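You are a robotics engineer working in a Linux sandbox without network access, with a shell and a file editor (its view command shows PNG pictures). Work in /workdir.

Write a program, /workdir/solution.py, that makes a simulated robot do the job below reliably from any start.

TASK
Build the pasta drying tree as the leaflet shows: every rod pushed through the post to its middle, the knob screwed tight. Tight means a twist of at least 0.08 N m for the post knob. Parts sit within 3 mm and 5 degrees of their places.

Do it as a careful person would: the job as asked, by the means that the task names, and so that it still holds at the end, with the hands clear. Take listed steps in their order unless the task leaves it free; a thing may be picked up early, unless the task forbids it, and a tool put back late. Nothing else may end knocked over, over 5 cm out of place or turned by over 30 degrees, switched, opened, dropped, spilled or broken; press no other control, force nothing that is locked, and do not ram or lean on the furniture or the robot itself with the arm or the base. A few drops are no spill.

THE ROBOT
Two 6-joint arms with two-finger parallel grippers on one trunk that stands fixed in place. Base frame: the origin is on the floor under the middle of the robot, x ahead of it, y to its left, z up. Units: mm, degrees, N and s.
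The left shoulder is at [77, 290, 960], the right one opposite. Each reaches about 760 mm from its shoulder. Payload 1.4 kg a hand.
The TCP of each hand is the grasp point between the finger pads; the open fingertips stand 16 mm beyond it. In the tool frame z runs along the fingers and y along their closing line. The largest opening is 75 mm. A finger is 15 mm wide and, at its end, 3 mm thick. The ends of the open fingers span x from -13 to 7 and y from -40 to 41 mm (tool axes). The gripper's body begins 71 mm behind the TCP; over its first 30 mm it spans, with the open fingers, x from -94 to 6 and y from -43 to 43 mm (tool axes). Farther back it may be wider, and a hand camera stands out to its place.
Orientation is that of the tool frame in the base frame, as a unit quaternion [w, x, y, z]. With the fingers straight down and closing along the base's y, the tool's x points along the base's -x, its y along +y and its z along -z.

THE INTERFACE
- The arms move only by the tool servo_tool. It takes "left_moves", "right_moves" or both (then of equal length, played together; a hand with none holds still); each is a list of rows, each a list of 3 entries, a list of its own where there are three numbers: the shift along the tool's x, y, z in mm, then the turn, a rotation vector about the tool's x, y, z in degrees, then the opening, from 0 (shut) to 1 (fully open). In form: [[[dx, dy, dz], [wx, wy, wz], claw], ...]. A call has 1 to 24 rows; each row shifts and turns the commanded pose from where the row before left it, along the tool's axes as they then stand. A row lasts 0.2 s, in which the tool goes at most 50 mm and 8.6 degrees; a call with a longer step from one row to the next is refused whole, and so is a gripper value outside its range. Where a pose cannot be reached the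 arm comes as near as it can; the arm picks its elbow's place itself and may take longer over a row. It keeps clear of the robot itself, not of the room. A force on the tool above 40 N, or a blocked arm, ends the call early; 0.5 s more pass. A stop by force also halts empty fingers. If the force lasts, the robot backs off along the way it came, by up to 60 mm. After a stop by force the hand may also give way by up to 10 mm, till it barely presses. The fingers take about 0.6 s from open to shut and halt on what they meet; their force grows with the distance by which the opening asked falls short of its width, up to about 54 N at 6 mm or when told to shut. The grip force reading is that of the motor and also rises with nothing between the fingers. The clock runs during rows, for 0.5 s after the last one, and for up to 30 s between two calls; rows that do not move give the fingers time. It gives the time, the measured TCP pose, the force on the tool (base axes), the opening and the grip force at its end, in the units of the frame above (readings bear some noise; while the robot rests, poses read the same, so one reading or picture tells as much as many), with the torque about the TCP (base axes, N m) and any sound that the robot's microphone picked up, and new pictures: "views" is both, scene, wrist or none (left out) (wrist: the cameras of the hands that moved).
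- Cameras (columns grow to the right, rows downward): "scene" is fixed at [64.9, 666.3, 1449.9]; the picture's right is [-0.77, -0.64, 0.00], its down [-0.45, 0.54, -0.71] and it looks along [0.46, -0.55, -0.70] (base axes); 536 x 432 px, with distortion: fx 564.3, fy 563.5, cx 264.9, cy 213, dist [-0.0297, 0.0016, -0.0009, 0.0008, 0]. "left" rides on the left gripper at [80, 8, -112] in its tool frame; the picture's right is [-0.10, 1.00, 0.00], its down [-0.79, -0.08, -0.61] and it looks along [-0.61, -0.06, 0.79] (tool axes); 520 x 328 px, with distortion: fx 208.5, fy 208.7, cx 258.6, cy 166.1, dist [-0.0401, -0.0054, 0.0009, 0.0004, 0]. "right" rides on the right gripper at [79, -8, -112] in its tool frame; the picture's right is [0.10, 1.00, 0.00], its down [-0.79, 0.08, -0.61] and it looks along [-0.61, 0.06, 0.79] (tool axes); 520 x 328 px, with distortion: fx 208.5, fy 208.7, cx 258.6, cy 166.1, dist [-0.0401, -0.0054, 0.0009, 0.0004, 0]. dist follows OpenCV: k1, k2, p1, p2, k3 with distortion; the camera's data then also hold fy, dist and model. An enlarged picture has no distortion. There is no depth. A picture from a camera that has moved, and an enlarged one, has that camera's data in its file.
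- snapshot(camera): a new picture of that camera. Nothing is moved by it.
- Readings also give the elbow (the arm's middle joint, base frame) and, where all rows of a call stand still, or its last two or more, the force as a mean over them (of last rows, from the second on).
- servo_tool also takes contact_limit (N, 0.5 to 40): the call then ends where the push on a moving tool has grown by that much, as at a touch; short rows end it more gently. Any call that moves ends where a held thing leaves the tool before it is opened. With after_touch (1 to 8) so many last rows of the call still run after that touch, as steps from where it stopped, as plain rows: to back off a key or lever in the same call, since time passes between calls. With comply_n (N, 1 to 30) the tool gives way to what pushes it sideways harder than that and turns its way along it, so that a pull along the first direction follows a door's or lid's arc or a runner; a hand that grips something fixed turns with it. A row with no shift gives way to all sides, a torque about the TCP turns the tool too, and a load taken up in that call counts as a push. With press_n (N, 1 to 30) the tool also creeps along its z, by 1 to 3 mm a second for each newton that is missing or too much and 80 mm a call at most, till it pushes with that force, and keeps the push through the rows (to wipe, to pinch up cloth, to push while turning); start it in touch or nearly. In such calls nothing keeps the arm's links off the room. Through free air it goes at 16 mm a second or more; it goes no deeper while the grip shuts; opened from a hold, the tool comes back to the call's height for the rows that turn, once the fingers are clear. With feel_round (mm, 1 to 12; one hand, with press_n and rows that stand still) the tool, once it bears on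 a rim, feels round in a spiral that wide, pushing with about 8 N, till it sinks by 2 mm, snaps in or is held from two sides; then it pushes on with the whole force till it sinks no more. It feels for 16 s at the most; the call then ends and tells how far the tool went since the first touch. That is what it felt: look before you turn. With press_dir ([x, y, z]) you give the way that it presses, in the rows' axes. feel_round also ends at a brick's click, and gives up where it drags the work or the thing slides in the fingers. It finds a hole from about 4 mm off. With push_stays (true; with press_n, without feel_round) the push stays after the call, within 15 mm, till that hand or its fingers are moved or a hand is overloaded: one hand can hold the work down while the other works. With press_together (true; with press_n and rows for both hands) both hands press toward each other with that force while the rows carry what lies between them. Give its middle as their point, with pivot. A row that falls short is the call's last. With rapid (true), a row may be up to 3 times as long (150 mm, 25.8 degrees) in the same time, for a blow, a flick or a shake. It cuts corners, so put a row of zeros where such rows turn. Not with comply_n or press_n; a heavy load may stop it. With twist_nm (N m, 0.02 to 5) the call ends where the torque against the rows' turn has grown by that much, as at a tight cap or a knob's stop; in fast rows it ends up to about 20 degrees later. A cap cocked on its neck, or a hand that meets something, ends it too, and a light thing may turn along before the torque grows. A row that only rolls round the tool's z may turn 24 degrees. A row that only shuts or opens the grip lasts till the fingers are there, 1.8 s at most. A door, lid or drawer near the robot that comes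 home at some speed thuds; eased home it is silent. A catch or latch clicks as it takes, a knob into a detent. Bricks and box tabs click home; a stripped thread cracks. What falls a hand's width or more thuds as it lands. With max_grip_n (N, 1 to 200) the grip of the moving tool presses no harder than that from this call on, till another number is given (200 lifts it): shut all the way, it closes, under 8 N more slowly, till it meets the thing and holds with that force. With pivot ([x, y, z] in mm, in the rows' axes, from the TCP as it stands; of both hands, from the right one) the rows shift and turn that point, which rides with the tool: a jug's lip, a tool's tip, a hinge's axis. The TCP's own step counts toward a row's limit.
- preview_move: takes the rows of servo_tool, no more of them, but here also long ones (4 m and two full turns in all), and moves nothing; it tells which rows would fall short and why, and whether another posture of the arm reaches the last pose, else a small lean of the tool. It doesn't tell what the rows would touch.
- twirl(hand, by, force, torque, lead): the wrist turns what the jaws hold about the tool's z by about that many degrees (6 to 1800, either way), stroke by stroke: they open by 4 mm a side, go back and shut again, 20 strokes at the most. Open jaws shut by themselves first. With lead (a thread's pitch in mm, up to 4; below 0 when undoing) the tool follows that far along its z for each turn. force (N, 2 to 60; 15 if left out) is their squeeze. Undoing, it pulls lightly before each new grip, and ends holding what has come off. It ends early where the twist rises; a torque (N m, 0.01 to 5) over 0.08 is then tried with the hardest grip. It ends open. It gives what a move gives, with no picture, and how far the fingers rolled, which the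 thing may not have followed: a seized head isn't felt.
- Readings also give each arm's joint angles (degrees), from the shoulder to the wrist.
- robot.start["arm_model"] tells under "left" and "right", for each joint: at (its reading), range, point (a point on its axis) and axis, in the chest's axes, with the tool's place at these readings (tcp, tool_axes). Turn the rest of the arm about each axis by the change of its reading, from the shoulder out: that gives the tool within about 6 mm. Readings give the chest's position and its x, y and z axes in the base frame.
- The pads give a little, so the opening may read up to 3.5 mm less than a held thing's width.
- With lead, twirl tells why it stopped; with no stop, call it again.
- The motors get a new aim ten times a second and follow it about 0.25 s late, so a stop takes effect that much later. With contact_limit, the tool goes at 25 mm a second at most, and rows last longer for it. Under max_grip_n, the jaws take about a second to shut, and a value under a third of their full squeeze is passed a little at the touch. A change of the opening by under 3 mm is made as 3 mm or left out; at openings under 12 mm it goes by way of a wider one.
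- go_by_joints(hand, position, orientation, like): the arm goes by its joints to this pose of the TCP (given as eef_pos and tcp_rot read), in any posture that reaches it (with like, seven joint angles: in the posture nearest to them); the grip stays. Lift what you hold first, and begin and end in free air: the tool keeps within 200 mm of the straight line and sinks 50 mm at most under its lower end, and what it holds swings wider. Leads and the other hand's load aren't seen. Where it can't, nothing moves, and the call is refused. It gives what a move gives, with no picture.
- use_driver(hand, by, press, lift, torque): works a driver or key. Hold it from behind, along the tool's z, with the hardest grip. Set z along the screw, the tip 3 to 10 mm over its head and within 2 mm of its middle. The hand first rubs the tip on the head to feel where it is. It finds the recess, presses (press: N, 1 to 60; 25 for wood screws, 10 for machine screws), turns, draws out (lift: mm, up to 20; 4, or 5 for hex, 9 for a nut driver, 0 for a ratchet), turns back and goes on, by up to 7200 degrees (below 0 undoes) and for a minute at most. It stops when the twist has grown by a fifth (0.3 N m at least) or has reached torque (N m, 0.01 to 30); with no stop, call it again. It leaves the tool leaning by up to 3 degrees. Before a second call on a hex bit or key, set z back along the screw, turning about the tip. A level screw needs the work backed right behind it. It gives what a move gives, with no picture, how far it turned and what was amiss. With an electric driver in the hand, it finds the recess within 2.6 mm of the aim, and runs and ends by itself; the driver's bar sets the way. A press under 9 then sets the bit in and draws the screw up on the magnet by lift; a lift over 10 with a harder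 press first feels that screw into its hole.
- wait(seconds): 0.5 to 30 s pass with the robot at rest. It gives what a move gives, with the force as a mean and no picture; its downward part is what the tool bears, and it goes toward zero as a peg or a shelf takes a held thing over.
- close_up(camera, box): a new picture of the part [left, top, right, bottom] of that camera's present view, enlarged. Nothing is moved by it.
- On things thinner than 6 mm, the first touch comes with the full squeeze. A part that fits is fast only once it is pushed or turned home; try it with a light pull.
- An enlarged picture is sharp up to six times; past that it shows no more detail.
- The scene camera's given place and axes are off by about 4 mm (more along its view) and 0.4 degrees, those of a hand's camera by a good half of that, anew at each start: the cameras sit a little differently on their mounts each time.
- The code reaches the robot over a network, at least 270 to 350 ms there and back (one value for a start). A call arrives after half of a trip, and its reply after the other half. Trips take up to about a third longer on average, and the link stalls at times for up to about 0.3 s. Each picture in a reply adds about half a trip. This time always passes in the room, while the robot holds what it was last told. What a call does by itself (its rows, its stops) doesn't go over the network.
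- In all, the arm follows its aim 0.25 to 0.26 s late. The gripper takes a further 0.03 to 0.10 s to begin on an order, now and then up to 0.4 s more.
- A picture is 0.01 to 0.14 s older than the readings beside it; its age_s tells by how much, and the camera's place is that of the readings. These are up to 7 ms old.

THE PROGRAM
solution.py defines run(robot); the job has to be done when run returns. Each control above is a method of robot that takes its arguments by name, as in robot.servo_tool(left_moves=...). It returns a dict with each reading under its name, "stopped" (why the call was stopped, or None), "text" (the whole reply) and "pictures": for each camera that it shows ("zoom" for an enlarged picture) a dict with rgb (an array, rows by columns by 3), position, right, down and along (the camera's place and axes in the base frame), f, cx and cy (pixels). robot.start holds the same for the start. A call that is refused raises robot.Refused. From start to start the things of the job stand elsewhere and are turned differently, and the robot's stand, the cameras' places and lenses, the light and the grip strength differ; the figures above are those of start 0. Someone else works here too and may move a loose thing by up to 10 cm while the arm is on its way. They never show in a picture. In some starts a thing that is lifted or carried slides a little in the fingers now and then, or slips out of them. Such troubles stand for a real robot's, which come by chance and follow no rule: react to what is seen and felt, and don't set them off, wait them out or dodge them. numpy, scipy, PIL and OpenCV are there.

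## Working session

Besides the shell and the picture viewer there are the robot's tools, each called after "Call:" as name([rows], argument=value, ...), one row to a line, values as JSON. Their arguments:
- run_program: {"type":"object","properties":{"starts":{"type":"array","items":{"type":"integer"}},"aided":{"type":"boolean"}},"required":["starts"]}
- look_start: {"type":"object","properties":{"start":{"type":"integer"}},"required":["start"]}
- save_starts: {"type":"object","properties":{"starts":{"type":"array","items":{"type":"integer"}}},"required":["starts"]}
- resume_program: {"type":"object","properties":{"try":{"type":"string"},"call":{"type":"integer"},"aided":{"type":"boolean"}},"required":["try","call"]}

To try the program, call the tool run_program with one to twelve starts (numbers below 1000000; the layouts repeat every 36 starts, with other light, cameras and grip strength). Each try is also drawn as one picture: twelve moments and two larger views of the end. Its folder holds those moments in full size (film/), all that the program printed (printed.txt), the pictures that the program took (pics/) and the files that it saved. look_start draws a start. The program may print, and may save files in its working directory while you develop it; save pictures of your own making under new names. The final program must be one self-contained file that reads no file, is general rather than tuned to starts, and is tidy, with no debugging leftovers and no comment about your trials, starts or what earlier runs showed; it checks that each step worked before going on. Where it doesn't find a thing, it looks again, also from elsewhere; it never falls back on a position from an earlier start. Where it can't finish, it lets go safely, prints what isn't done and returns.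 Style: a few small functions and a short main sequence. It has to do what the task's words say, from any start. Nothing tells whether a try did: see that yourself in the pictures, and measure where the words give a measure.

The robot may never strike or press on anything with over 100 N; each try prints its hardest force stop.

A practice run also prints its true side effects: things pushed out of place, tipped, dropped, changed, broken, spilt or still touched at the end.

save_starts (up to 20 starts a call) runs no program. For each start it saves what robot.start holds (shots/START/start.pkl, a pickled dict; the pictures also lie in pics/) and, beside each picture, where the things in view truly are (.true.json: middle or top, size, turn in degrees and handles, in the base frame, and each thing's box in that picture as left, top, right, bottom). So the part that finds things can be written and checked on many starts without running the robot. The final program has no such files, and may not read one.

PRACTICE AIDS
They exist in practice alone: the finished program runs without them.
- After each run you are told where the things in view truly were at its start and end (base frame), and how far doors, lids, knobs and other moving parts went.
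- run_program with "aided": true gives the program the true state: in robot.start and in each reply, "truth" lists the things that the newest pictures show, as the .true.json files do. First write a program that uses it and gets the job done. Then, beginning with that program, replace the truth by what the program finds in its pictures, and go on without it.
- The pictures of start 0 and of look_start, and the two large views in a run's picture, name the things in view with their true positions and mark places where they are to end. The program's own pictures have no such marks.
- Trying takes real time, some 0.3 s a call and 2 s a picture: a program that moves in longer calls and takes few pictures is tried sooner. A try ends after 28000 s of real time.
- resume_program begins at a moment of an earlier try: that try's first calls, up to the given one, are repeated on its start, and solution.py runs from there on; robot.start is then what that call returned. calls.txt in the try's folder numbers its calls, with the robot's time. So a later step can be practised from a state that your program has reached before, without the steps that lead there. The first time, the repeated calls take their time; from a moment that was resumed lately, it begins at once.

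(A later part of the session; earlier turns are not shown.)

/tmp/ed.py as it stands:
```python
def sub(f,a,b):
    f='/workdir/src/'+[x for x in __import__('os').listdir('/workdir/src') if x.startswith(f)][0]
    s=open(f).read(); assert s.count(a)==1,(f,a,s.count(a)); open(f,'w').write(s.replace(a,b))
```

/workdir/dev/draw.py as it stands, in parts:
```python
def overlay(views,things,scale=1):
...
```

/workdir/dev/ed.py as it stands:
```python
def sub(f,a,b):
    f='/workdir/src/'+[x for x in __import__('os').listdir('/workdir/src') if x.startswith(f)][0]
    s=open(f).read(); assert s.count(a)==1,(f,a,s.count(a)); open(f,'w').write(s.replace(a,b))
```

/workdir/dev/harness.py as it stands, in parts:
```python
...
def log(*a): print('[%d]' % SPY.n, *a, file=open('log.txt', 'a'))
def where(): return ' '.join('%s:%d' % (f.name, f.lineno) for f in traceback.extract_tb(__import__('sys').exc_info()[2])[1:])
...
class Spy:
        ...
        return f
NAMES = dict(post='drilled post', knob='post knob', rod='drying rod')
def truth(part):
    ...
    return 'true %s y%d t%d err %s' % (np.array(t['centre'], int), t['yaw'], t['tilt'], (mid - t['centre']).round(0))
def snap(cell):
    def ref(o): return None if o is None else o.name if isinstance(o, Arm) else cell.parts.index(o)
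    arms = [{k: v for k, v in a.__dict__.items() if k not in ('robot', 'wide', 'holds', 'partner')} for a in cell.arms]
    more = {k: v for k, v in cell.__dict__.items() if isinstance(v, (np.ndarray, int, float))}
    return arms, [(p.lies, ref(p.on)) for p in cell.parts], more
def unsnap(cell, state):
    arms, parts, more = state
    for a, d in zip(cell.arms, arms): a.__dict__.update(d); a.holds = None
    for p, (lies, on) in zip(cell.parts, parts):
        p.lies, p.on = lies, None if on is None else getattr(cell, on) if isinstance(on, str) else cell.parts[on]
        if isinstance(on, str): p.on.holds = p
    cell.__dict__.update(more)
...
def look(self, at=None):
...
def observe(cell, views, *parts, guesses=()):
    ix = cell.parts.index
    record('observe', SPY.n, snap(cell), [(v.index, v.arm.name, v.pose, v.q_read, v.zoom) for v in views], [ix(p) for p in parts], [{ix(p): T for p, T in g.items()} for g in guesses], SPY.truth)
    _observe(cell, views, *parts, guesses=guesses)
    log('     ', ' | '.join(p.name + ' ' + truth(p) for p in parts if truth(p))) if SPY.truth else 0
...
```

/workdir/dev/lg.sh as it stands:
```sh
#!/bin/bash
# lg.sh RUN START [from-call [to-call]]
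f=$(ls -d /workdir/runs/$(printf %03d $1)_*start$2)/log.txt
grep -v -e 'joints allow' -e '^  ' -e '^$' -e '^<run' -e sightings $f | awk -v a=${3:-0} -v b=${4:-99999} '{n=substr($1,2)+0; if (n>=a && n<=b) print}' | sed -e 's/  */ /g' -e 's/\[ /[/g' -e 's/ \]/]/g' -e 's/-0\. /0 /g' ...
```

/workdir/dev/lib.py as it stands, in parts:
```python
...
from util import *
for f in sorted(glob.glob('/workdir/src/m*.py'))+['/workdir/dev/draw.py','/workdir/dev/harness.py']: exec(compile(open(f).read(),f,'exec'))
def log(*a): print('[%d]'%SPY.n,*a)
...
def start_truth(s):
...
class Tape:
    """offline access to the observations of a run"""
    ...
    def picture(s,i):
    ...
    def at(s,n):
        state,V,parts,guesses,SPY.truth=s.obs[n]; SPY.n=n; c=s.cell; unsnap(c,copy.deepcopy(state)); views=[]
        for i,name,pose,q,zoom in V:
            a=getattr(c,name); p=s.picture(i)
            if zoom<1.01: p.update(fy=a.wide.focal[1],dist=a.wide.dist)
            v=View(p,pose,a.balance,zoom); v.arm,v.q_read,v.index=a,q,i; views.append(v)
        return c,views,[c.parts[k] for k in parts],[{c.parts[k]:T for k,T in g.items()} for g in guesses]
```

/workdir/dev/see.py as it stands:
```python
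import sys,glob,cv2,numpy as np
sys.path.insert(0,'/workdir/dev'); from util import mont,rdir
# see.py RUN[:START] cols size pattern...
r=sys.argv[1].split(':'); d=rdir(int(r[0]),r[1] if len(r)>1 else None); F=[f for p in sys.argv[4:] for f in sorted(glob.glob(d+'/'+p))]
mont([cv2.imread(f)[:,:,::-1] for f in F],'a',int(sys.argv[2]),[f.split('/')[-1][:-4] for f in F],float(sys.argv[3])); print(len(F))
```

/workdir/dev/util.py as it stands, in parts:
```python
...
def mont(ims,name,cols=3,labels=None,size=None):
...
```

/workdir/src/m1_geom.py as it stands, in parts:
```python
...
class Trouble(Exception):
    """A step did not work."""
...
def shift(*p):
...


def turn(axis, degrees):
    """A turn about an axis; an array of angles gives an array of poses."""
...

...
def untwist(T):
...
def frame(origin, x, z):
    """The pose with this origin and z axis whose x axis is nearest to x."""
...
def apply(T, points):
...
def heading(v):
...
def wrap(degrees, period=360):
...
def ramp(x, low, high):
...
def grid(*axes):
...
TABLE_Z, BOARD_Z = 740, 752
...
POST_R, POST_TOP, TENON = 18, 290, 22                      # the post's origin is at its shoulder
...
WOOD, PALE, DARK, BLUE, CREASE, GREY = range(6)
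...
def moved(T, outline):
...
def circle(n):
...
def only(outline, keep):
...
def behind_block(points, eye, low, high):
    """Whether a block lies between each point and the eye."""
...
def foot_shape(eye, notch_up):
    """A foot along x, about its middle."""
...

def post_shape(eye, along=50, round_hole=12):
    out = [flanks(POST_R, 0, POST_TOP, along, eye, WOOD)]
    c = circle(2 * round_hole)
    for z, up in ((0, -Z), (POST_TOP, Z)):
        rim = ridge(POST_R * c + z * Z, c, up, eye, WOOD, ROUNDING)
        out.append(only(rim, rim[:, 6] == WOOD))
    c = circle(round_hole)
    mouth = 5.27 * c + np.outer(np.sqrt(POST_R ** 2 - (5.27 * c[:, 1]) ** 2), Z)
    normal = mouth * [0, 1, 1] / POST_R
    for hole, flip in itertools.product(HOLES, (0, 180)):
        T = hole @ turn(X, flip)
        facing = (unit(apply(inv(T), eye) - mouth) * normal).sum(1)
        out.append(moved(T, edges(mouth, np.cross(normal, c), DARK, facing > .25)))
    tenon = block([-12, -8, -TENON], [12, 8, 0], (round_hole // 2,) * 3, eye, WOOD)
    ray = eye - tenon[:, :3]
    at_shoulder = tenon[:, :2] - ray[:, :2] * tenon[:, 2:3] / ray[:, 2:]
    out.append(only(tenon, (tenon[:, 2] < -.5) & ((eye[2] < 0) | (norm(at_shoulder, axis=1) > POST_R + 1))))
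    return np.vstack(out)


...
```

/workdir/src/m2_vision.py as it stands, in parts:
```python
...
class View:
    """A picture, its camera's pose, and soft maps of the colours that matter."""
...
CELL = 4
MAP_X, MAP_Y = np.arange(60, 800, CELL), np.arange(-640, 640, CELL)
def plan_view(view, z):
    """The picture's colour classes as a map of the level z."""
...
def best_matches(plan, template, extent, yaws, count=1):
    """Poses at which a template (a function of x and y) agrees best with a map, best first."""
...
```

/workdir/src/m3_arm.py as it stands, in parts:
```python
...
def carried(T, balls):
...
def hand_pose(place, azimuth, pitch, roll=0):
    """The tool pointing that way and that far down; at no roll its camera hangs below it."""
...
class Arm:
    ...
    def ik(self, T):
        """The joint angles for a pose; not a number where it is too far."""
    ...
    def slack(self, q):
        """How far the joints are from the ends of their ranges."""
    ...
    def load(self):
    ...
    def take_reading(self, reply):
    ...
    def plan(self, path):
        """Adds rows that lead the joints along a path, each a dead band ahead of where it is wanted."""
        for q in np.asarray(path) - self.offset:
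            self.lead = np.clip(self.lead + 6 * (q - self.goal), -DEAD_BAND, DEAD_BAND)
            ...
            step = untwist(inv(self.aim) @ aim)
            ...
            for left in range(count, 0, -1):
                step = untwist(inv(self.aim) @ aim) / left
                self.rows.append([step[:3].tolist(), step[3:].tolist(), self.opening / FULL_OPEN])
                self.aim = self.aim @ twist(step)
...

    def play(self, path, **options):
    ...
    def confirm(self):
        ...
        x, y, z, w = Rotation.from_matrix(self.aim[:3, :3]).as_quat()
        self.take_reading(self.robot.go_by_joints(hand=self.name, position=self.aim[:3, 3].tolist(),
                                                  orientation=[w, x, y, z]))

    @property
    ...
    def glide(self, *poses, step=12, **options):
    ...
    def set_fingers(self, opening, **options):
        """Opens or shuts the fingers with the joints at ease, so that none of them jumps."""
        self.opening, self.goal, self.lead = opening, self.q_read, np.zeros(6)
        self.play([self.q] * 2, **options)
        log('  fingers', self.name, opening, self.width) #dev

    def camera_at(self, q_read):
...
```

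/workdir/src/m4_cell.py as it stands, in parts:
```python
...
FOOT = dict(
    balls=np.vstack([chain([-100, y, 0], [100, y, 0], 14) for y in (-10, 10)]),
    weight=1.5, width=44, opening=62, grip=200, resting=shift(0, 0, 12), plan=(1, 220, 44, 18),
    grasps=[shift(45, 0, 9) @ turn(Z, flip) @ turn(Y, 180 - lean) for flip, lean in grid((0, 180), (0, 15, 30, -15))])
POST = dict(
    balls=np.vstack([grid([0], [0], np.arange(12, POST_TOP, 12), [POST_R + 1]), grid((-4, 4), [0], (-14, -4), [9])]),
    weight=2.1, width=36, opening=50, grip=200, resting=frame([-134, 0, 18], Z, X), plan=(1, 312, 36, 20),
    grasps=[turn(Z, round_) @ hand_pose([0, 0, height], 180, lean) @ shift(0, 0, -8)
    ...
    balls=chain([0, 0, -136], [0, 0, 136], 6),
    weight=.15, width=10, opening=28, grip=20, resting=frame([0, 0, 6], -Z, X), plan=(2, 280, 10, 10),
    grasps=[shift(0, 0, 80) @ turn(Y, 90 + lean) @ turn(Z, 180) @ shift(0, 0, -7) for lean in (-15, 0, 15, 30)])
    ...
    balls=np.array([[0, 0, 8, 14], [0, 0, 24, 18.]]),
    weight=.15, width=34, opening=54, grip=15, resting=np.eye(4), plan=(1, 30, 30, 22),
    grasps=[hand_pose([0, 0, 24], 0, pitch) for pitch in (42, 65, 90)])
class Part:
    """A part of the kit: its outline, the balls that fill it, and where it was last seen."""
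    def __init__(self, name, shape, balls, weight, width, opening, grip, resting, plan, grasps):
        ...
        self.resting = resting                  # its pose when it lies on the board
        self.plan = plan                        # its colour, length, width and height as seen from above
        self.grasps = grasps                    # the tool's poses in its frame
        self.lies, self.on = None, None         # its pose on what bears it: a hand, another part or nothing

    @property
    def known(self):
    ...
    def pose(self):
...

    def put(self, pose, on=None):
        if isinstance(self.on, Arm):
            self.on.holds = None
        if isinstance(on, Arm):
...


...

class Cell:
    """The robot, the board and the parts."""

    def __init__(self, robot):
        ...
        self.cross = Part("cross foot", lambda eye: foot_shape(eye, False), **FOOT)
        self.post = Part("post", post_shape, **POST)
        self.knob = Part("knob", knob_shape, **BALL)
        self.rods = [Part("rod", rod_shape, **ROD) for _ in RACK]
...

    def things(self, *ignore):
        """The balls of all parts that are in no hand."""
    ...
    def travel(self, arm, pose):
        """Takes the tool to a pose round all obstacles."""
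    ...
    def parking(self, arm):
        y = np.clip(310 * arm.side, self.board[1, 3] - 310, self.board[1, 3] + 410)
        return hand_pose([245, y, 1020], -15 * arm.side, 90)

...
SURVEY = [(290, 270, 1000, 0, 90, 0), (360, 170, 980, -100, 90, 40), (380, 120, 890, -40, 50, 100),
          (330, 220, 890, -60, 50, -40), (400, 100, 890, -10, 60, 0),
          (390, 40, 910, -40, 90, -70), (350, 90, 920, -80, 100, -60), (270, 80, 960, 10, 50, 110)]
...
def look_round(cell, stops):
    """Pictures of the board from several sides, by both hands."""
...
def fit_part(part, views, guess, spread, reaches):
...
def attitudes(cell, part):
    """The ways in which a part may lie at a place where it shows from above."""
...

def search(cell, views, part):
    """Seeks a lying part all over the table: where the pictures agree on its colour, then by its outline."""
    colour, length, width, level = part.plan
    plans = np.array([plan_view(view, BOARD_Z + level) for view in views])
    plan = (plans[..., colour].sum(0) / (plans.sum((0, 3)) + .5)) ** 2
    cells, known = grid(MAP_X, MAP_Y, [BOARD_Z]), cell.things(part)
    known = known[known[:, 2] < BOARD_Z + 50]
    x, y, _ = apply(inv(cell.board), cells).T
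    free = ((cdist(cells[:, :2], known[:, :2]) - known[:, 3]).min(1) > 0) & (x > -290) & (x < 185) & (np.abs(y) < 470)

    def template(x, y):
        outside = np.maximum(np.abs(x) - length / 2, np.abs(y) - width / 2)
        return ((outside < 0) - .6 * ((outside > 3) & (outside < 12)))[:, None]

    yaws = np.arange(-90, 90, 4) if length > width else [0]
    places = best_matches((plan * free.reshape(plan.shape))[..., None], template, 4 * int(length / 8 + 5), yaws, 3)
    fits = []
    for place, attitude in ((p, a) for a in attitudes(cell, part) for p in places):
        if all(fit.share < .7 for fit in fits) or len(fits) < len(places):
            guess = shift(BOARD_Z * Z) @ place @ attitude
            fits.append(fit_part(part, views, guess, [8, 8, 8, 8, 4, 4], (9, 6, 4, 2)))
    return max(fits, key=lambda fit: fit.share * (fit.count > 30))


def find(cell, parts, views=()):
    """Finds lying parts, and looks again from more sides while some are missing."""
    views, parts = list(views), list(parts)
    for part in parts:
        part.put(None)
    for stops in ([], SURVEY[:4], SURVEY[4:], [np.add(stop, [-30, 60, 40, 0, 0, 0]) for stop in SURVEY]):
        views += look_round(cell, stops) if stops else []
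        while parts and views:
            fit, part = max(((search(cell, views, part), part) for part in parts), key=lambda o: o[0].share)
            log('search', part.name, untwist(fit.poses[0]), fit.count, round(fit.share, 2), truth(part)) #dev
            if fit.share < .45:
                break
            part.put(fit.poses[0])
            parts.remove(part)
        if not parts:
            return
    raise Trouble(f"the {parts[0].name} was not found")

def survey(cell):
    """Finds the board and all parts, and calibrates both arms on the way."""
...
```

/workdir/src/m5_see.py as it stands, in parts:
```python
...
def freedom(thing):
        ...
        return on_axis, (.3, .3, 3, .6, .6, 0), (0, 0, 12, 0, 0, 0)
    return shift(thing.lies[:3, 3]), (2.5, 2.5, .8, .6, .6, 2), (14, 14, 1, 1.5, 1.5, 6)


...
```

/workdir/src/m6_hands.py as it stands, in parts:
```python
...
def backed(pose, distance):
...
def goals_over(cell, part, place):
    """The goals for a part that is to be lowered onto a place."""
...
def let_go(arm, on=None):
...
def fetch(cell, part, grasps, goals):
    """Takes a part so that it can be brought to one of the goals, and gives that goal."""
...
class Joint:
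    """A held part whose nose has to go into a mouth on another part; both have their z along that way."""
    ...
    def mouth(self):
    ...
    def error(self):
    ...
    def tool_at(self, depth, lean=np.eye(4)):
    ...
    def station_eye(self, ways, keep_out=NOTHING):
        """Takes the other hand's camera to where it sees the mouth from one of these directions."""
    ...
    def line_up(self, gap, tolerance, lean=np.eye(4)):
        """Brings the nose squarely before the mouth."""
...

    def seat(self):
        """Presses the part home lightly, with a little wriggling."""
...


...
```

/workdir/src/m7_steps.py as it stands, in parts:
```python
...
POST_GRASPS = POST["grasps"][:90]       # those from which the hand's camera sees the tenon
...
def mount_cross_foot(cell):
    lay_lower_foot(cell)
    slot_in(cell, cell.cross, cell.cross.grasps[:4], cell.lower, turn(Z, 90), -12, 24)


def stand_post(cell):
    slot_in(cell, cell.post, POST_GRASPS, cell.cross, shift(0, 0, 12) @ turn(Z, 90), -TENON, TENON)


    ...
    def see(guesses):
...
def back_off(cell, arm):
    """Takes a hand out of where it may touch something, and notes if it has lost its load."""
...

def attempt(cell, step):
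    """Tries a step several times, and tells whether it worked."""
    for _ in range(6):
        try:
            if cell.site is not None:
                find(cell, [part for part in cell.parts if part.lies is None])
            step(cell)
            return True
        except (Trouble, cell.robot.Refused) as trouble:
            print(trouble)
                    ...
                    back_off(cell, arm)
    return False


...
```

```bash
cd /workdir; dev/lg.sh 30 16 50 | grep -v 'err \[' ; dev/lg.sh 30 3 50;  dev/lg.sh 30 15 50; grep -A12 'no way there' runs/030_start15/log.txt | grep File;  grep -m1 -A16 'out of the' runs/030_start15/log.txt | grep File; grep -m1 -A16 'out of the' runs/030_start3/log.txt | grep File
```

```text
[58] === checkpoint 1 call 58 t 117.0 real 85 cpu 26
[58] === STEP 1 choose the site
[58] site [323.4 0 764 0 0 -60] 7.786962545509896
[58] === checkpoint 2 call 58 t 117.0 real 93 cpu 30
[58] === STEP 2 lay the lower foot
[61] obs right [0.7 -2.1 2.6 0.1 0.2 0.1] cross [0.7 2 0.3 0 -0.1 -0.1] 104/106 [72]
[63] obs right [0 0 0 0 0 0] cross [-0.5 -0.4 0 0 -0.1 0] 78/90 [51]
[67] obs right [0 0 0 0 0 0] cross [-0.4 0.2 -0.3 0.3 0.4 0.3] 55/70 [34]
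[70] obs right [0 0 0 0 0 0] cross [0.2 0 -0.2 0.3 0.2 -0.1] 57/74 [34]
[74] obs right [0.2 0 -0.2 0 0 0] cross [0.5 -0.1 -0.1 0.1 0.1 0] 102/106 [70]
[74] fetch lower foot right 29.0 [45 0 9 0 150 0]
[77] obs right [0.5 0.2 -1 0.3 0.1 -0.2] lower [0.3 0.9 -0.1 0.2 0.5 -0.2] 85/90 [58]
[79] obs right [0 0 0 0 0 0] lower [-0.1 -0.3 0 0 0.2 -0.2] 80/90 [53]
[83] obs right [0 0 0 0 0 0] lower [-0.7 0.4 -0.2 -0.3 -0.1 0] 55/80 [30]
[86] obs right [0 0 0 0 0 0] lower [0.1 0 0 0.1 0.1 -0.1] 68/84 [40]
[90] obs right [-0.1 0.2 0.6 0 0.1 0] lower [1.8 -1.1 0.2 0.5 0.3 0.1] 82/89 [55]
[90] === checkpoint 3 call 90 t 202.4 real 126 cpu 31
[90] === STEP 3 mount the cross foot
[90] fetch cross foot right 23.4 [45 0 9 0 165 0]
[94] obs right [0.2 0.3 -0.6 -0.1 0 0] cross [0.3 -0.3 -0.1 0 0 -0.3] 70/74 [47]
[96] obs right [-0.1 0 0 0 0 0] cross [-0.8 -0.2 0 0 0 0.1] 74/74 [51]
[101] obs right [0 0 0 0 0 0] cross [0.7 1.4 -0.1 -0.1 -0.3 -0.2] 47/65 [25]
[108] obs right [0.4 -0.7 0.3 0.1 0.3 -0.2] left [0.1 1.7 -0.2 0.1 0.2 -0.2] lower [-1.7 0.7 0 0.1 -0.7 0.5] cross [-0.2 0 0.5 -0.1 0.2 0.2] 62/88 57/67 168/213 74/93 [157]
[108] joint [0.4 2.3 -21.2 0.3 -1.6 0.2] [-1.2 -1.6 -1.2]
[109] by readings [-0.5 -0.2 -1.4 0.1 0.2 0.4]
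[112] obs right [-0.3 0.1 -0.1 0 0.1 0] left [0 0 0 0 0 0] lower [0.2 -0.3 -0.2 0 0 0.1] cross [-0.1 0 0.1 -0.4 0.1 0] 89/97 65/71 90/131 94/130 [161, 144, 161, 126, 160, 161, 160, 161, 159, 160, 162, 161, 160, 135, 94, 134]
[112] joint [-0.3 -0.7 -1.9 0.5 0.1 0.3] [-0.2 0.4 -1]
[117] obs right [0.9 1.7 0.3 -0.2 0.2 -0.2] left [0 0 0 0 0 0] lower [-1.4 -1.4 0.1 -0.1 0.2 0.6] cross [-0.1 0.2 -0.2 1.1 -0.2 -0.3] 98/108 65/70 121/136 158/196 [209]
[117] joint [-0.2 0.1 17 -1.4 -0.1 0.4] [-0.3 1.5 -2.1]
[121] obs right [0.1 0 0 -0.1 0.1 -0.1] left [0 0 0 0 0 0] lower [0.3 -1.4 -0.1 0 0 0.5] cross [0 0 0 0.1 0.2 -0.1] 107/109 66/70 130/158 142/166 [217]
[121] joint [-0.2 0.5 24.1 -0.3 -0.6 -0.6] [2.1 2.3 2.9]
[126] obs right [0.4 -1.9 0.7 0 0.1 0.1] left [0 0 0 0 0 0] lower [0 -0.1 -0.1 -0.1 0.1 0.1] cross [-0.2 0.1 0.3 -0.1 -0.2 0.1] 108/109 70/75 84/107 101/113 [238]
[126] seated [-0.3 0.4 24.1 -0.4 -0.4 -0.6]
[126] === checkpoint 4 call 126 t 260.8 real 164 cpu 36
[126] === STEP 4 stand the post
[126] fetch post left 6.5 [6.8 3.3 70.5 131.1 30.3 -95.2]
[132] obs left [-0.7 -0.6 1.9 0.1 -0.1 0] post [-0.4 0 0.2 0 -0.1 -0.2] 122/129 [82]
[134] obs left [-0.1 -0.1 -0.1 0 0 0] post [1.1 1.8 0 -0.1 0 0.3] 91/96 [64]
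[138] obs left [0 0 0 0 0 0] post [-0.4 -1.4 0.6 -0.3 0.6 0.1] 61/78 [36]
[147] obs left [1.8 0.8 -1.3 -0.2 0 0.7] right [-0.6 2 -1.9 0.8 0.1 0.2] cross [0.4 -0.2 -0.1 0.5 0.4 -0.6] post [0.1 0 0.3 -0.1 -0.4 0.1] 0/0 57/79 157/176 195/213 [185]
[147] joint [4 1.9 -21 -0.9 -0.6 -0.8] [-0.2 -2.5 -3.7]
[148] by readings [0.5 -1.3 1 -0.1 0.3 0.2]
[149] by readings [0.7 -0.4 0.4 -0.3 0.5 0.2]
[152] obs left [0.1 0.8 0.7 0.1 0 -0.2] right [0 0 0 0 0 0] cross [0 -0.8 0.4 0.1 0.1 -0.1] post [0 0 0.5 0.2 -0.1 0] 31/41 60/79 121/142 205/240 [198]
[152] joint [0.4 0.9 1.2 0 0.1 0.3] [0.3 0.5 -0.7]
[153] by readings [1.3 -1.3 0 -0.1 0.2 0.2]
[154] by readings [0.2 0.1 -0.7 0.2 0 0]
[157] obs left [-0.4 0.8 0.2 0 0.1 0] right [0 0 0 0 0 0] cross [0.1 0 0 -0.1 0 -0.1] post [0 0 0.1 0.2 0 0.2] 30/39 60/79 126/142 207/234 [195]
[157] joint [0.4 1 -1 0.1 0.2 0.2] [1.5 0 -0.5]
[158] by readings [-1.3 -1.3 -2.8 0.4 -0.4 0]
[159] by readings [0.7 0.4 -1.4 0.1 0.3 0.1]
[162] obs left [0.1 -0.4 -0.2 0 0.1 0] right [0 0 0 0 0 0] cross [-0.1 -0.4 0.2 -0.1 0 0.1] post [0.1 0 0 -0.1 -0.1 0] 30/39 61/80 127/142 206/232 [203]
[162] joint [1 0.1 -1.2 0.1 0.3 0.1] [0.6 -0.2 -1.3]
[167] obs left [-0.1 -2.1 0.3 0 0.1 -0.1] right [0 0 0 0 0 0] cross [-4.9 4.3 -0.1 -0.4 -0.2 -0.9] post [0 0.1 -0.9 0 0.3 0.1] 51/64 54/70 116/146 170/205 [191]
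[167] joint [0.4 0.3 14.1 0.3 2.4 -1] [0.3 -2.7 -2.6]
[171] obs left [-0.1 -0.1 1.2 0.1 0 -0.1] right [0 0 0 0 0 0] cross [-0.2 1.9 -0.4 0.1 0 -1.1] post [-0.8 0 -0.7 0.1 -0.2 -0.1] 51/75 41/59 100/125 166/204 [182]
[171] joint [-0.6 0.2 21.2 0.2 0.2 -1] [-1.2 -1 2.1]
[176] obs left [-0.2 1.7 0.9 0.1 0 -0.2] right [0 0 0 0 0 0] cross [1.3 -1.6 0.4 -0.4 0 -0.3] post [-1 0.5 -0.3 0.4 0.2 -0.6] 68/84 70/79 55/70 147/175 [218]
[176] seated [-0.1 0.4 21.9 -0.4 -0.3 0.2]
[176] === checkpoint 5 call 176 t 345.0 real 215 cpu 40
[176] === DONE
[55] search cross foot [490.1 281.2 761.9 1.5 -0.2 0.4] 905 0.8 true [491 278 764] y0 t0 err [-491 -278 -764]
[55] search knob [552.3 -78.2 751.4 0.9 -2.5 -0.4] 549 0.79 true [550 -81 771] y53 t0 err [-550 81 -771]
[55] search lower foot [467.7 59.2 762.9 -0.7 -0.5 47.5] 1361 0.78 true [467 57 764] y47 t0 err [-467 -57 -764]
[55] === checkpoint 1 call 55 t 112.4 real 74 cpu 21
[55] === STEP 1 choose the site
[55] site [451.1 45.5 764 0 0 -32] 8.537035474477698
[55] === checkpoint 2 call 55 t 112.4 real 89 cpu 28
[55] === STEP 2 lay the lower foot
[55] fetch lower foot left 25.3 [45 0 9 0 150 0]
[58] obs left [2 9.6 1.4 0.6 1.1 0.9] lower [3.3 -3.2 0.2 0.1 0 -1.7] 11/89 [-26, -26, -15, -18, -12, -15, -25, -17, -24, -24, -23, -22, -22, -24, -26, -15]
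[58] TROUBLE the lower foot is not where it was Traceback (most recent call last):
[61] TROUBLE out of the left arm's reach Traceback (most recent call last):
[64] TROUBLE out of the left arm's reach Traceback (most recent call last):
[67] TROUBLE out of the left arm's reach Traceback (most recent call last):
[70] TROUBLE out of the left arm's reach Traceback (most recent call last):
[73] TROUBLE out of the left arm's reach Traceback (most recent call last):
[73] === FAILED lay the lower foot
[58] search lower foot [483.9 -50.6 763.8 0.1 0.1 -67.2] 1441 0.73 true [481 -51 764] y113 t0 err [-481 51 -764]
[58] search knob [365 -79.3 752.1 -2.6 0.3 -0.3] 509 0.7 true [363 -79 771] y-138 t0 err [-363 79 -771]
[58] search cross foot [686.4 -3.7 769.8 -20.3 20.2 -84.4] 234 0.56 true [551 428 760] y-179 t22 err [-551 -428 -760]
[58] === checkpoint 1 call 58 t 114.9 real 93 cpu 31
[58] === STEP 1 choose the site
[58] site [461.5 0 764 0 0 -48] 5.565025479662599
[58] === checkpoint 2 call 58 t 114.9 real 100 cpu 37
[58] === STEP 2 lay the lower foot
[59] TROUBLE it found no way there; nothing moved Traceback (most recent call last):
[59] TROUBLE out of the left arm's reach Traceback (most recent call last):
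[63] obs left [1.8 -0.9 -0.9 0 0 0] knob [0.4 -2.2 0 0.2 0 0] 47/47 [32]
[63] knob true [363 -79 771] y-138 t0 err [3 -2 0]
[65] obs left [0.1 0.1 0.1 0 0 0] knob [-0.7 -0.4 0.2 0.1 0.1 0] 48/48 [33]
[65] knob true [363 -79 771] y-138 t0 err [2 -2 0]
[67] TROUBLE the knob is not in the hand Traceback (most recent call last):
[71] TROUBLE out of the left arm's reach Traceback (most recent call last):
[74] TROUBLE out of the left arm's reach Traceback (most recent call last):
[77] TROUBLE out of the left arm's reach Traceback (most recent call last):
[77] === FAILED lay the lower foot
  File "solution.py", line 648, in confirm
  File "solution.py", line 1788, in f
  File "solution.py", line 865, in park
  File "solution.py", line 853, in travel
  File "solution.py", line 865, in park
  File "solution.py", line 853, in travel
  File "solution.py", line 1224, in pick
  File "solution.py", line 870, in park
  File "solution.py", line 865, in park
  File "solution.py", line 853, in travel
  File "solution.py", line 947, in look_round
  File "solution.py", line 870, in park
```

```bash
cd /workdir; python3 dev/see.py 30:0 1 0.8 o0243* o0249* o0269* o0344*
```

```text
4
```

View /workdir/pics/a.png

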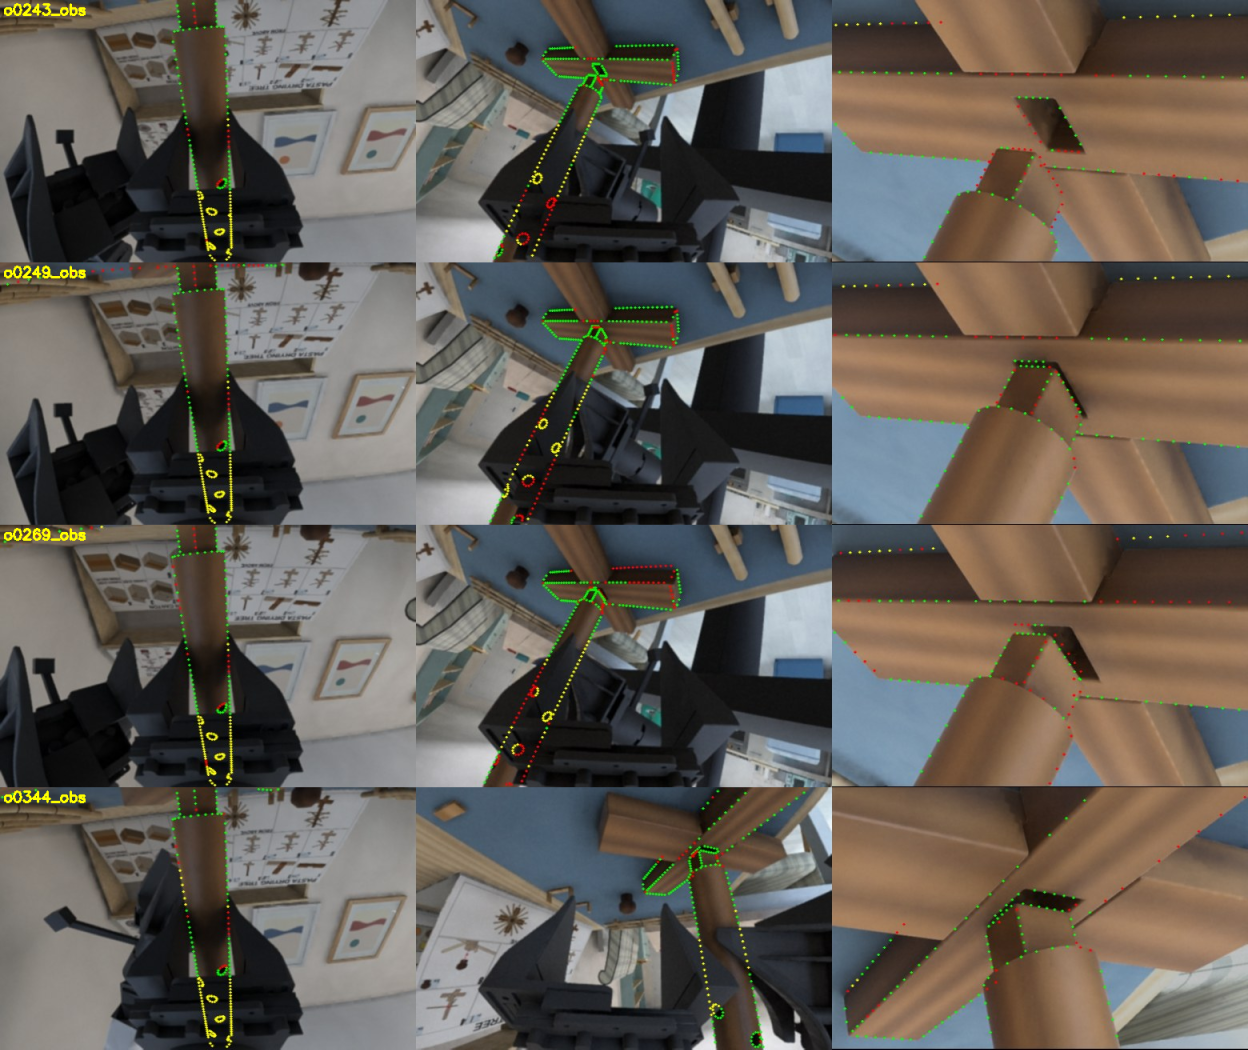

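```bash
cd /workdir; cat dev/draw.py; cat >> dev/lib.py <<'E'
def snapshots(t,ck,first=0,last=10**6):
    """wide views of a Tape between two calls, posed by the calibration in a checkpoint"""
    n,_,state,_=pickle.load(open(t.dir+'/ck_%s.pkl'%ck,'rb')); c=t.cell; unsnap(c,state); views=[]; i=0; reply=None; SPY.n=n
    for k in sorted(t.calls):
        name,args,r=t.calls[k]
        if 'left_eef_pos' in r: reply=r
        if name in('snapshot','close_up'):
            if name=='snapshot' and first<=k<=last and args['camera']!='scene':
                a=getattr(c,args['camera']); a.take_reading(reply); p=t.picture(i); p.update(fy=a.wide.focal[1],dist=a.wide.dist)
                v=View(p,a.camera_at(a.q_read),a.balance,1); v.arm,v.q_read,v.index=a,a.q_read,i; views.append(v)
            i+=1
    return c,views
E
cat > /tmp/a.py <<'E'
exec(open('/workdir/dev/lib.py').read())
t=Tape(30,15); c,views=snapshots(t,1,0,58)
T=shift(551,428,760)@turn(Z,1)@turn(X,-22)
fits=[fit_part(c.cross,views,shift(551,428,760)@turn(Z,1)@turn(X,a),[8,8,8,8,4,4],(9,6,4,2)) for a in (0,22,-22)]
for f in fits: print(untwist(f.poses[0]),f.count,f.share)
f=max(fits,key=lambda f:f.share)
ims=overlay(views[:8],[(f.poses[0],c.cross.shape)],1)
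plans = np.array([plan_view(view, BOARD_Z + 18) for view in views]); plan = (plans[..., 1].sum(0) / (plans.sum((0, 3)) + .5)) ** 2
ims.append(cv2.resize(np.uint8(np.dstack([plan]*3)[::-1,::-1]*255),(520,328)))
mont(ims,'a',3,size=.8)
E
python3 /tmp/a.py
```

```text
def overlay(views,things,scale=1):
    out=[]
    for v in views:
        im=np.uint8(np.clip(v.layers[...,:3]*(150/np.percentile(v.layers[...,:3],85))-3,0,255)); im=cv2.resize(im,None,fx=scale,fy=scale,interpolation=cv2.INTER_CUBIC)
        for pose,shape,*o in things:
            if o and v not in o: continue
            E=seen_at(inv(v.pose)@pose,shape); E=E[E[:,7]>0]
            if not len(E): continue
            e,n,w,sh=find_edges(v,E,2); uv=v.pixel(E[:,:3]); good=(w>.2)&(np.abs(((uv-e)*n).sum(1))<1.2)
            for p,g,s,ok in zip(uv,good,sh,v.shows(uv)):
                if ok: cv2.circle(im,tuple(int(round(((q+.5)*scale-.5)*8)) for q in p),8,(0,255,0) if g else (255,0,0) if s else (255,255,0),-1,cv2.LINE_AA,3)
        out.append(im)
    return out
def campose(p): return frame(p['position'],np.array(p['right']),np.array(p['along']))
[555.6 434.9 752.9 -20.    1.1   3.3] 372 0.6305084745762712
[554.3 427.5 751.2   9.7  -1.4  -1.6] 536 0.5153846153846153
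[554.  432.8 755.7 -21.3   0.4   3.6] 355 0.6047700170357752
```

View /workdir/pics/a.png

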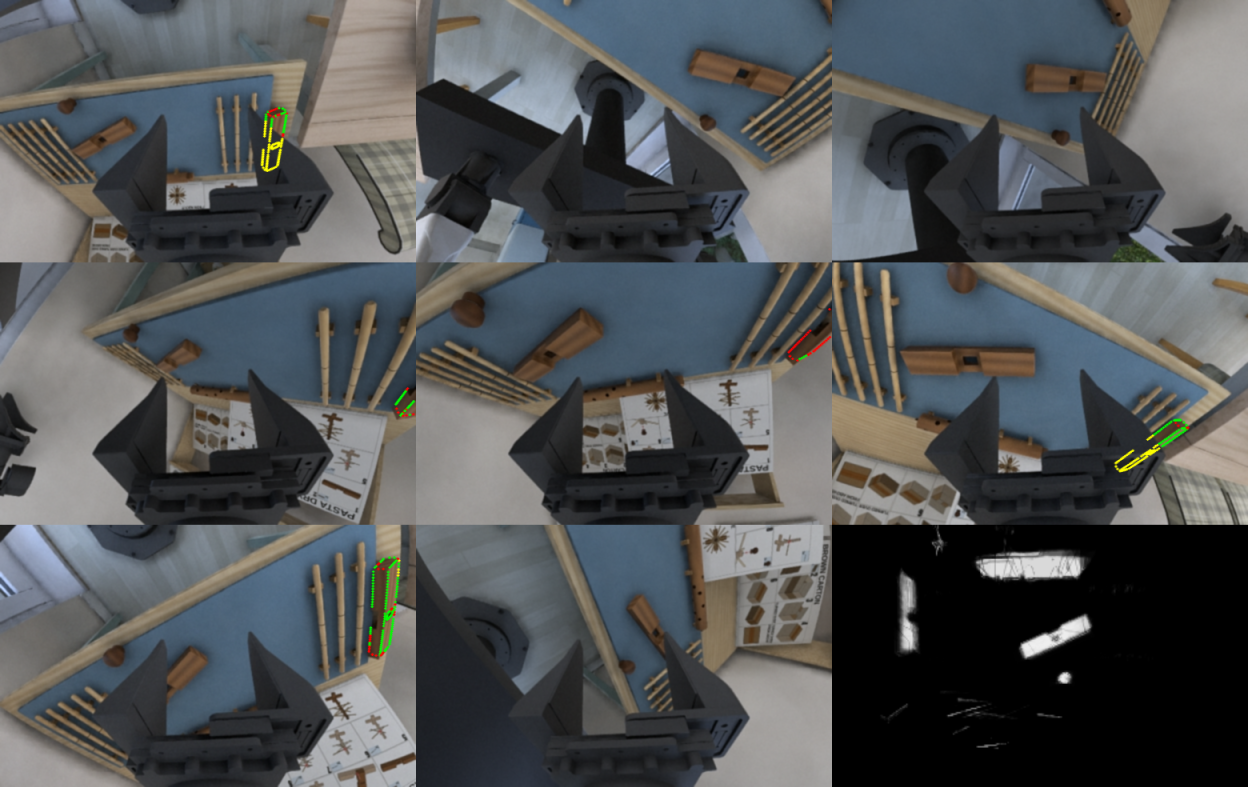

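```bash
cd /workdir; python3 - <<'E'
exec(open('dev/ed.py').read())
# --- shapes
sub('m1','''def post_shape(eye''','''def feet_shape(eye):
    """Both feet when they are joined, with the cross foot along x."""
    out = []
    for T, notch_up in ((np.eye(4), False), (turn(Z, 90), True)):
        own_eye = apply(inv(T), eye)
        foot = foot_shape(own_eye, notch_up)
        mortise = (foot[:, 6] == DARK) & (foot[:, 2] > 11)
        free = ~behind_block(foot[:, :3], own_eye, [-23.5, -110, -12], [23.5, 110, 12.5])
        out.append(moved(T, only(foot, mortise | free)))
    return np.vstack(out)


def post_shape(eye''')
# --- arm
sub('m3','''                step = untwist(inv(self.aim) @ aim) / left
''','''                step = (untwist(inv(self.aim) @ aim) / left).round(4)
''')
sub('m3','''        self.take_reading(self.robot.go_by_joints(hand=self.name, position=self.aim[:3, 3].tolist(),
                                                  orientation=[w, x, y, z]))
''','''        with contextlib.suppress(self.robot.Refused):
            self.take_reading(self.robot.go_by_joints(hand=self.name, position=self.aim[:3, 3].tolist(),
                                                      orientation=[w, x, y, z]))
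''')
sub('m3','''        self.opening, self.goal, self.lead = opening, self.q_read, np.zeros(6)
        self.play([self.q] * 2, **options)
''','''        self.goal, self.lead = self.q_read, np.zeros(6)
        self.plan([self.q])
        self.opening = opening
        self.play([self.q] * 2, **options)
''')
# --- cell
sub('m4','resting=shift(0, 0, 12), plan=(1, 220, 44, 18),','resting=shift(0, 0, 12), plan=(1, 18),')
sub('m4','''POST = dict(
    balls=np.vstack([grid([0], [0], np.arange(12, POST_TOP, 12), [POST_R + 1]), grid((-4, 4), [0], (-14, -4), [9])]),''',
'''FEET = dict(FOOT, balls=np.vstack([FOOT["balls"], carried(turn(Z, 90), FOOT["balls"])]), grasps=[])
POST = dict(
    balls=np.vstack([grid([0], [0], np.arange(12, POST_TOP, 12), [POST_R + 1]), grid((-4, 4), [0], (-14, -4), [14])]),''')
sub('m4','plan=(1, 312, 36, 20)','plan=(1, 20)')
sub('m4','plan=(2, 280, 10, 10)','plan=(2, 10)')
sub('m4','plan=(1, 30, 30, 22)','plan=(1, 22)')
sub('m4','# its colour, length, width and height as seen from above','# its colour class and its height when it lies')
sub('m4','''        self.lies, self.on = None, None         # its pose on what bears it: a hand, another part or nothing
''','''        self.lies, self.on = None, None         # its pose on what bears it: a hand, another part or nothing
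        self.askew = False                      # whether its height and tilt are open to doubt
''')
sub('m4','''    def put(self, pose, on=None):
''','''    def put(self, pose, on=None):
        self.askew &= on is None
''')
sub('m4','''        self.post = Part("post", post_shape, **POST)
''','''        self.feet = Part("pair of feet", feet_shape, **FEET)
        self.post = Part("post", post_shape, **POST)
''')
sub('m4','hand_pose([245, y, 1020], -15 * arm.side, 90)','hand_pose([255, y, 1020], -15 * arm.side, 80)')
s=open('src/m4_cell.py').read()
a=s.index('def search(cell'); b=s.index('def survey(cell')
s=s[:a]+'''def search(cell, views, part):
    """Seeks a lying part all over the table: where the pictures agree on its colour, then by its outline."""
    colour, level = part.plan
    plans = np.array([plan_view(view, BOARD_Z + level) for view in views])
    plan = (plans[..., colour].sum(0) / (plans.sum((0, 3)) + .5)) ** 2
    cells, known = grid(MAP_X, MAP_Y, [BOARD_Z]), cell.things(part)
    x, y, _ = apply(inv(cell.board), cells).T
    free = (beside(cells, known[known[:, 2] < BOARD_Z + 50]) > 0) & (x > -290) & (x < 185) & (np.abs(y) < 470)
    plan, balls = plan * free.reshape(plan.shape), carried(part.resting, part.balls)

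    def template(x, y):
        outside = beside(np.column_stack([x, y]), balls)
        return ((outside < -1) - .6 * ((outside > 2) & (outside < 11)))[:, None]

    def judged(guess):
        fit = fit_part(part, views, guess, [8, 8, 8, 8, 4, 4], (9, 6, 4, 2))
        filled = plan.ravel()[cdist(apply(fit.poses[0], part.balls[:, :3])[:, :2], cells[:, :2]).argmin(1)].mean()
        return fit.share * (fit.count > 30) * ramp(filled, .15, .55), fit.poses[0]

    extent = CELL * int(np.abs(balls[:, :2]).max() / CELL + 9)
    places = best_matches(plan[..., None], template, extent, [0] if part is cell.knob else np.arange(-90, 90, 4), 3)
    found = []
    for attitude in attitudes(cell, part):
        if all(worth < .7 for worth, _ in found):
            found += [judged(shift(BOARD_Z * Z) @ place @ attitude) for place in places]
    return max(found, key=lambda option: option[0])


def note_found(part, pose):
    """Notes where a part lies; flat on the board or on the table, if it nearly does."""
    axis = np.abs(part.resting[2, :3]).argmax() if part.resting[2, 2] > .5 else 2
    upright = abs(part.resting[2, 2]) > .5
    z = Z if upright else pose[:3, 2] * [1, 1, 0]
    flats = [frame([*pose[:2, 3], level + part.resting[2, 3]], pose[:3, 0], z) for level in (BOARD_Z, TABLE_Z)]
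    flats = [flat for flat in flats if np.abs(untwist(inv(flat) @ pose)).max() < 5]
    part.put(flats[0] if flats else pose)
    part.askew = not flats


def find(cell, parts, views=()):
    """Finds lying parts, and looks again from more sides while some are missing."""
    views, parts = list(views), list(parts)
    for part in parts:
        part.put(None)
    for stops in ([], SURVEY[:4], SURVEY[4:], [np.add(stop, [-30, 60, 40, 0, 0, 0]) for stop in SURVEY]):
        views += look_round(cell, stops) if stops else []
        while parts and views:
            (worth, pose), part = max(((search(cell, views, part), part) for part in parts), key=lambda o: o[0][0])
            if worth < .45:
                log('search fails', part.name, untwist(pose), round(worth, 2)) #dev
                break
            note_found(part, pose)
            log('search', part.name, untwist(pose), round(worth, 2), part.askew, truth(part)) #dev
            parts.remove(part)
        if not parts:
            return
    raise Trouble(f"the {parts[0].name} was not found")


'''.replace('''    axis = np.abs(part.resting[2, :3]).argmax() if part.resting[2, 2] > .5 else 2
    upright = abs(part.resting[2, 2]) > .5
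    z = Z if upright else pose[:3, 2] * [1, 1, 0]
''','''    z = Z if part.resting[2, 2] > .5 else pose[:3, 2] * [1, 1, 0]
''')+s[b:]
s=s.replace('''class Cell:''','''def beside(points, balls):
    """How far points lie outside the balls, as seen from above."""
    return (cdist(points[:, :2], balls[:, :2]) - balls[:, 3]).min(1, initial=999)


class Cell:''')
open('src/m4_cell.py','w').write(s)
# --- freedom
sub('m5','''    return shift(thing.lies[:3, 3]), (2.5, 2.5, .8, .6, .6, 2), (14, 14, 1, 1.5, 1.5, 6)
''','''    if thing.askew:
        return shift(thing.lies[:3, 3]), (2.5, 2.5, 2.5, 2, 2, 2), (10, 10, 5, 5, 5, 5)
    lean = .6 * (thing.name == "post" and thing.lies[2, 2] > .9)       # it is loose in its socket
    return shift(thing.lies[:3, 3]), (2.5, 2.5, 0, lean, lean, 2), (14, 14, 0, 2.5 * lean, 2.5 * lean, 6)
''')
# --- joints
s=open('src/m6_hands.py').read()
a=s.index('    def seat(self):')
s=s[:a]+'''    def seat(self, play):
        """Feels the way into the mouth, which takes hold after some play, and presses the part home lightly."""
        arm, way, stalls = self.arm, self.mouth[:3, 2], 0
        arm.glide(shift(way * (play + 7 - self.error[2])) @ arm.wanted, step=2)
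        self.see()
        before = play + .5
        while self.error[2] < self.depth - 1.2:
            depth, entered = self.error[2], self.error[2] > play + 2
            if depth > before + 1.5:
                wriggle = [self.tool_at(min(depth + 8, self.depth + 1), turn(Z, a)) for a in (0, 1.5, -1.5, 0)]
            elif (stalls := stalls + 1) > 3:
                raise Trouble(f"the {self.part.name} does not go in")
            else:
                arm.press = (self.part.lies @ self.nose)[:3, 3], (2.5 if entered else 1.2) * way
                wriggle = [self.tool_at(depth + 3, shift(stalls * ray) @ turn(Z, 2.5 * ray[0]))
                           for ray in [0 * Z, *circle(6), 0 * Z]]
            arm.glide(*wriggle, step=2 if arm.press else 4)
            arm.press, before = None, depth
            self.see()
        arm.glide(self.tool_at(self.depth + 2), step=2)


def slot_in(cell, part, grasps, base, home, nose, depth, play=0):
    """Fetches a part and lowers it into its place on the base; gives the pose in which it then sits."""
    goal = fetch(cell, part, grasps, goals_over(cell, part, base.pose @ home))
    joint = Joint(cell, part, shift(0, 0, nose) @ turn(X, 180), base, goal, depth)
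    cell.travel(joint.arm, joint.tool_at(-22))
    joint.station_eye([turn(Z, a)[:3, :3] @ (base.pose[:3, 0] + .6 * Z) for a in (45, 135, 225, 315)])
    joint.see()
    joint.line_up(2, .8)
    joint.seat(play)
    let_go(joint.arm, base)
    part.put(joint.mouth @ shift(0, 0, joint.error[2]) @ inv(joint.nose), base)
    joint.arm.glide(backed(joint.arm.tool, 55))
    observe(cell, [joint.arm.look(), joint.eye.look()], base, part)
    log('   seated', joint.error) #dev
    if abs(joint.error[2] - depth) > 2:
        raise Trouble(f"the {part.name} does not sit in its place")
    return joint.mouth @ shift(0, 0, depth) @ inv(joint.nose)
'''
open('src/m6_hands.py','w').write(s)
sub('m7','''    slot_in(cell, cell.cross, cell.cross.grasps[:4], cell.lower, turn(Z, 90), -12, 24)
''','''    cell.feet.put(slot_in(cell, cell.cross, cell.cross.grasps[:4], cell.lower, turn(Z, 90), -12, 24, play=12))
    cell.parts[:2] = [cell.feet]
''')
sub('m7','''    slot_in(cell, cell.post, POST_GRASPS, cell.cross, shift(0, 0, 12) @ turn(Z, 90), -TENON, TENON)
''','''    cell.post.put(slot_in(cell, cell.post, POST_GRASPS, cell.feet, shift(0, 0, 12) @ turn(Z, 90), -TENON, TENON))
    cell.feet.put(cell.feet.pose, cell.post)
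''')
sub('m7','''def attempt(cell, step):
    """Tries a step several times, and tells whether it worked."""
    for _ in range(6):
        try:
            if cell.site is not None:
                find(cell, [part for part in cell.parts if part.lies is None])
            step(cell)
''','''def find_tree(cell):
    """Finds the tree anew by its feet."""
    feet, post = cell.feet, cell.post
    before, stands = feet.pose, inv(feet.lies)
    try:
        find(cell, [feet], [arm.look() for arm in cell.arms])
        angle = heading((inv(feet.pose) @ before)[:3, 0])
        before = feet.pose @ turn(Z, angle - wrap(angle, 90))
    finally:
        post.put(before @ stands)
        feet.put(before, post)


def recover(cell, trouble):
    """Takes both hands out of harm's way, and looks for whatever has gone astray."""
    for arm in cell.arms:
        with contextlib.suppress(Trouble, cell.robot.Refused):
            back_off(cell, arm)
    if isinstance(trouble, Missing) and trouble.part.on is None:
        if cell.feet.on is trouble.part:
            find_tree(cell)
        else:
            trouble.part.put(None)
    if cell.site is not None and (lost := [part for part in cell.parts if part.lies is None]):
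        find(cell, lost, [arm.look() for arm in cell.arms])


def attempt(cell, step):
    """Tries a step several times, and tells whether it worked."""
    trouble = None
    for _ in range(8):
        try:
            if trouble:
                recover(cell, trouble)
            step(cell)
''')
s=open('src/m7_steps.py').read()
a=s.index('        except (Trouble, cell.robot.Refused) as trouble:'); b=s.index('    return False')
s=s[:a]+'''        except (Trouble, cell.robot.Refused) as error:
            trouble = error
            print(trouble)
            log('TROUBLE', trouble, where()) #dev
'''+s[b:]
open('src/m7_steps.py','w').write(s)
# harness
s=open('dev/harness.py').read()
s=s.replace("def snap(cell):","def every(cell): return [cell.lower, cell.cross, cell.post, cell.knob] + cell.rods + [cell.feet]\ndef snap(cell):")
s=s.replace("else cell.parts.index(o)","else every(cell).index(o)").replace("[(p.lies, ref(p.on)) for p in cell.parts], more","[(p.lies, ref(p.on), p.askew, p in cell.parts) for p in every(cell)], more")
s=s.replace("    for p, (lies, on) in zip(cell.parts, parts):\n","    cell.parts = [p for p, s in zip(every(cell), parts) if s[3]]\n    for p, (lies, on, p.askew, _) in zip(every(cell), parts):\n").replace("else cell.parts[on]","else every(cell)[on]")
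s=s.replace("ix = cell.parts.index","ix = every(cell).index").replace("rod='drying rod')","rod='drying rod', **{'pair of feet': 'cross foot'})")
open('dev/harness.py','w').write(s)
s=open('dev/lib.py').read()
s=s.replace("[c.parts[k] for k in parts],[{c.parts[k]:T","[every(c)[k] for k in parts],[{every(c)[k]:T")
open('dev/lib.py','w').write(s)
E
cat > /tmp/a.py <<'E'
exec(open('/workdir/dev/lib.py').read())
import time
_u=unsnap
def unsnap(c,s): _u(c,(s[0],[p+(False,True) for p in s[1]]+[(None,None,False,False)],s[2]))
for s in (15,0,3,16):
    t=Tape(30,s); c,views=snapshots(t,1,0,58); SPY.truth=start_truth(s) and [dict(x,centre=np.array(x['centre'])) for x in start_truth(s)]
    t0=time.time(); find(c,[c.lower,c.cross,c.knob],views); print(time.time()-t0)
    for a in c.arms: print(a.slack(a.ik(c.parking(a))))
E
python3 /tmp/a.py
```

```text
[58] search lower foot [483.9 -50.6 763.8   0.1   0.1 -67.2] 0.73 False true [481 -51 764] y113 t0 err [3. 0. 0.]
[58] search knob [365.  -79.3 752.1  -2.6   0.3  -0.3] 0.7 False true [363 -79 771] y-138 t0 err [ 2. -0.  0.]
[58] search fails cross foot [548.7 400.3 759.7   9.7  -0.    0.4] 0.45Traceback (most recent call last):
  File "/tmp/a.py", line 7, in <module>
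    t0=time.time(); find(c,[c.lower,c.cross,c.knob],views); print(time.time()-t0)
                    ~~~~^^^^^^^^^^^^^^^^^^^^^^^^^^^^^^^^^^
  File "/workdir/src/m4_cell.py", line 311, in find
    views += look_round(cell, stops) if stops else []
             ~~~~~~~~~~^^^^^^^^^^^^^
  File "/workdir/src/m4_cell.py", line 244, in look_round
    cell.park(arm.partner)
    ~~~~~~~~~^^^^^^^^^^^^^
  File "/workdir/src/m4_cell.py", line 162, in park
    self.travel(arm, self.parking(arm))
    ~~~~~~~~~~~^^^^^^^^^^^^^^^^^^^^^^^^
  File "/workdir/src/m4_cell.py", line 151, in travel
    arm.sweep(*self.route(arm, goal))
    ~~~~~~~~~^^^^^^^^^^^^^^^^^^^^^^^^
  File "/workdir/src/m3_arm.py", line 205, in sweep
    self.play(path + [path[-1]])
    ~~~~~~~~~^^^^^^^^^^^^^^^^^^^
  File "/workdir/src/m3_arm.py", line 148, in play
    reply = self.robot.servo_tool(**{self.name + "_moves": rows[first:first + 24]}, **options)
  File "/workdir/dev/harness.py", line 23, in f
    r = getattr(s.r, name)(**k); s.n += 1; s.note(r)
        ~~~~~~~^^^^^^^^^^^
AttributeError: 'Still' object has no attribute 'servo_tool'
```

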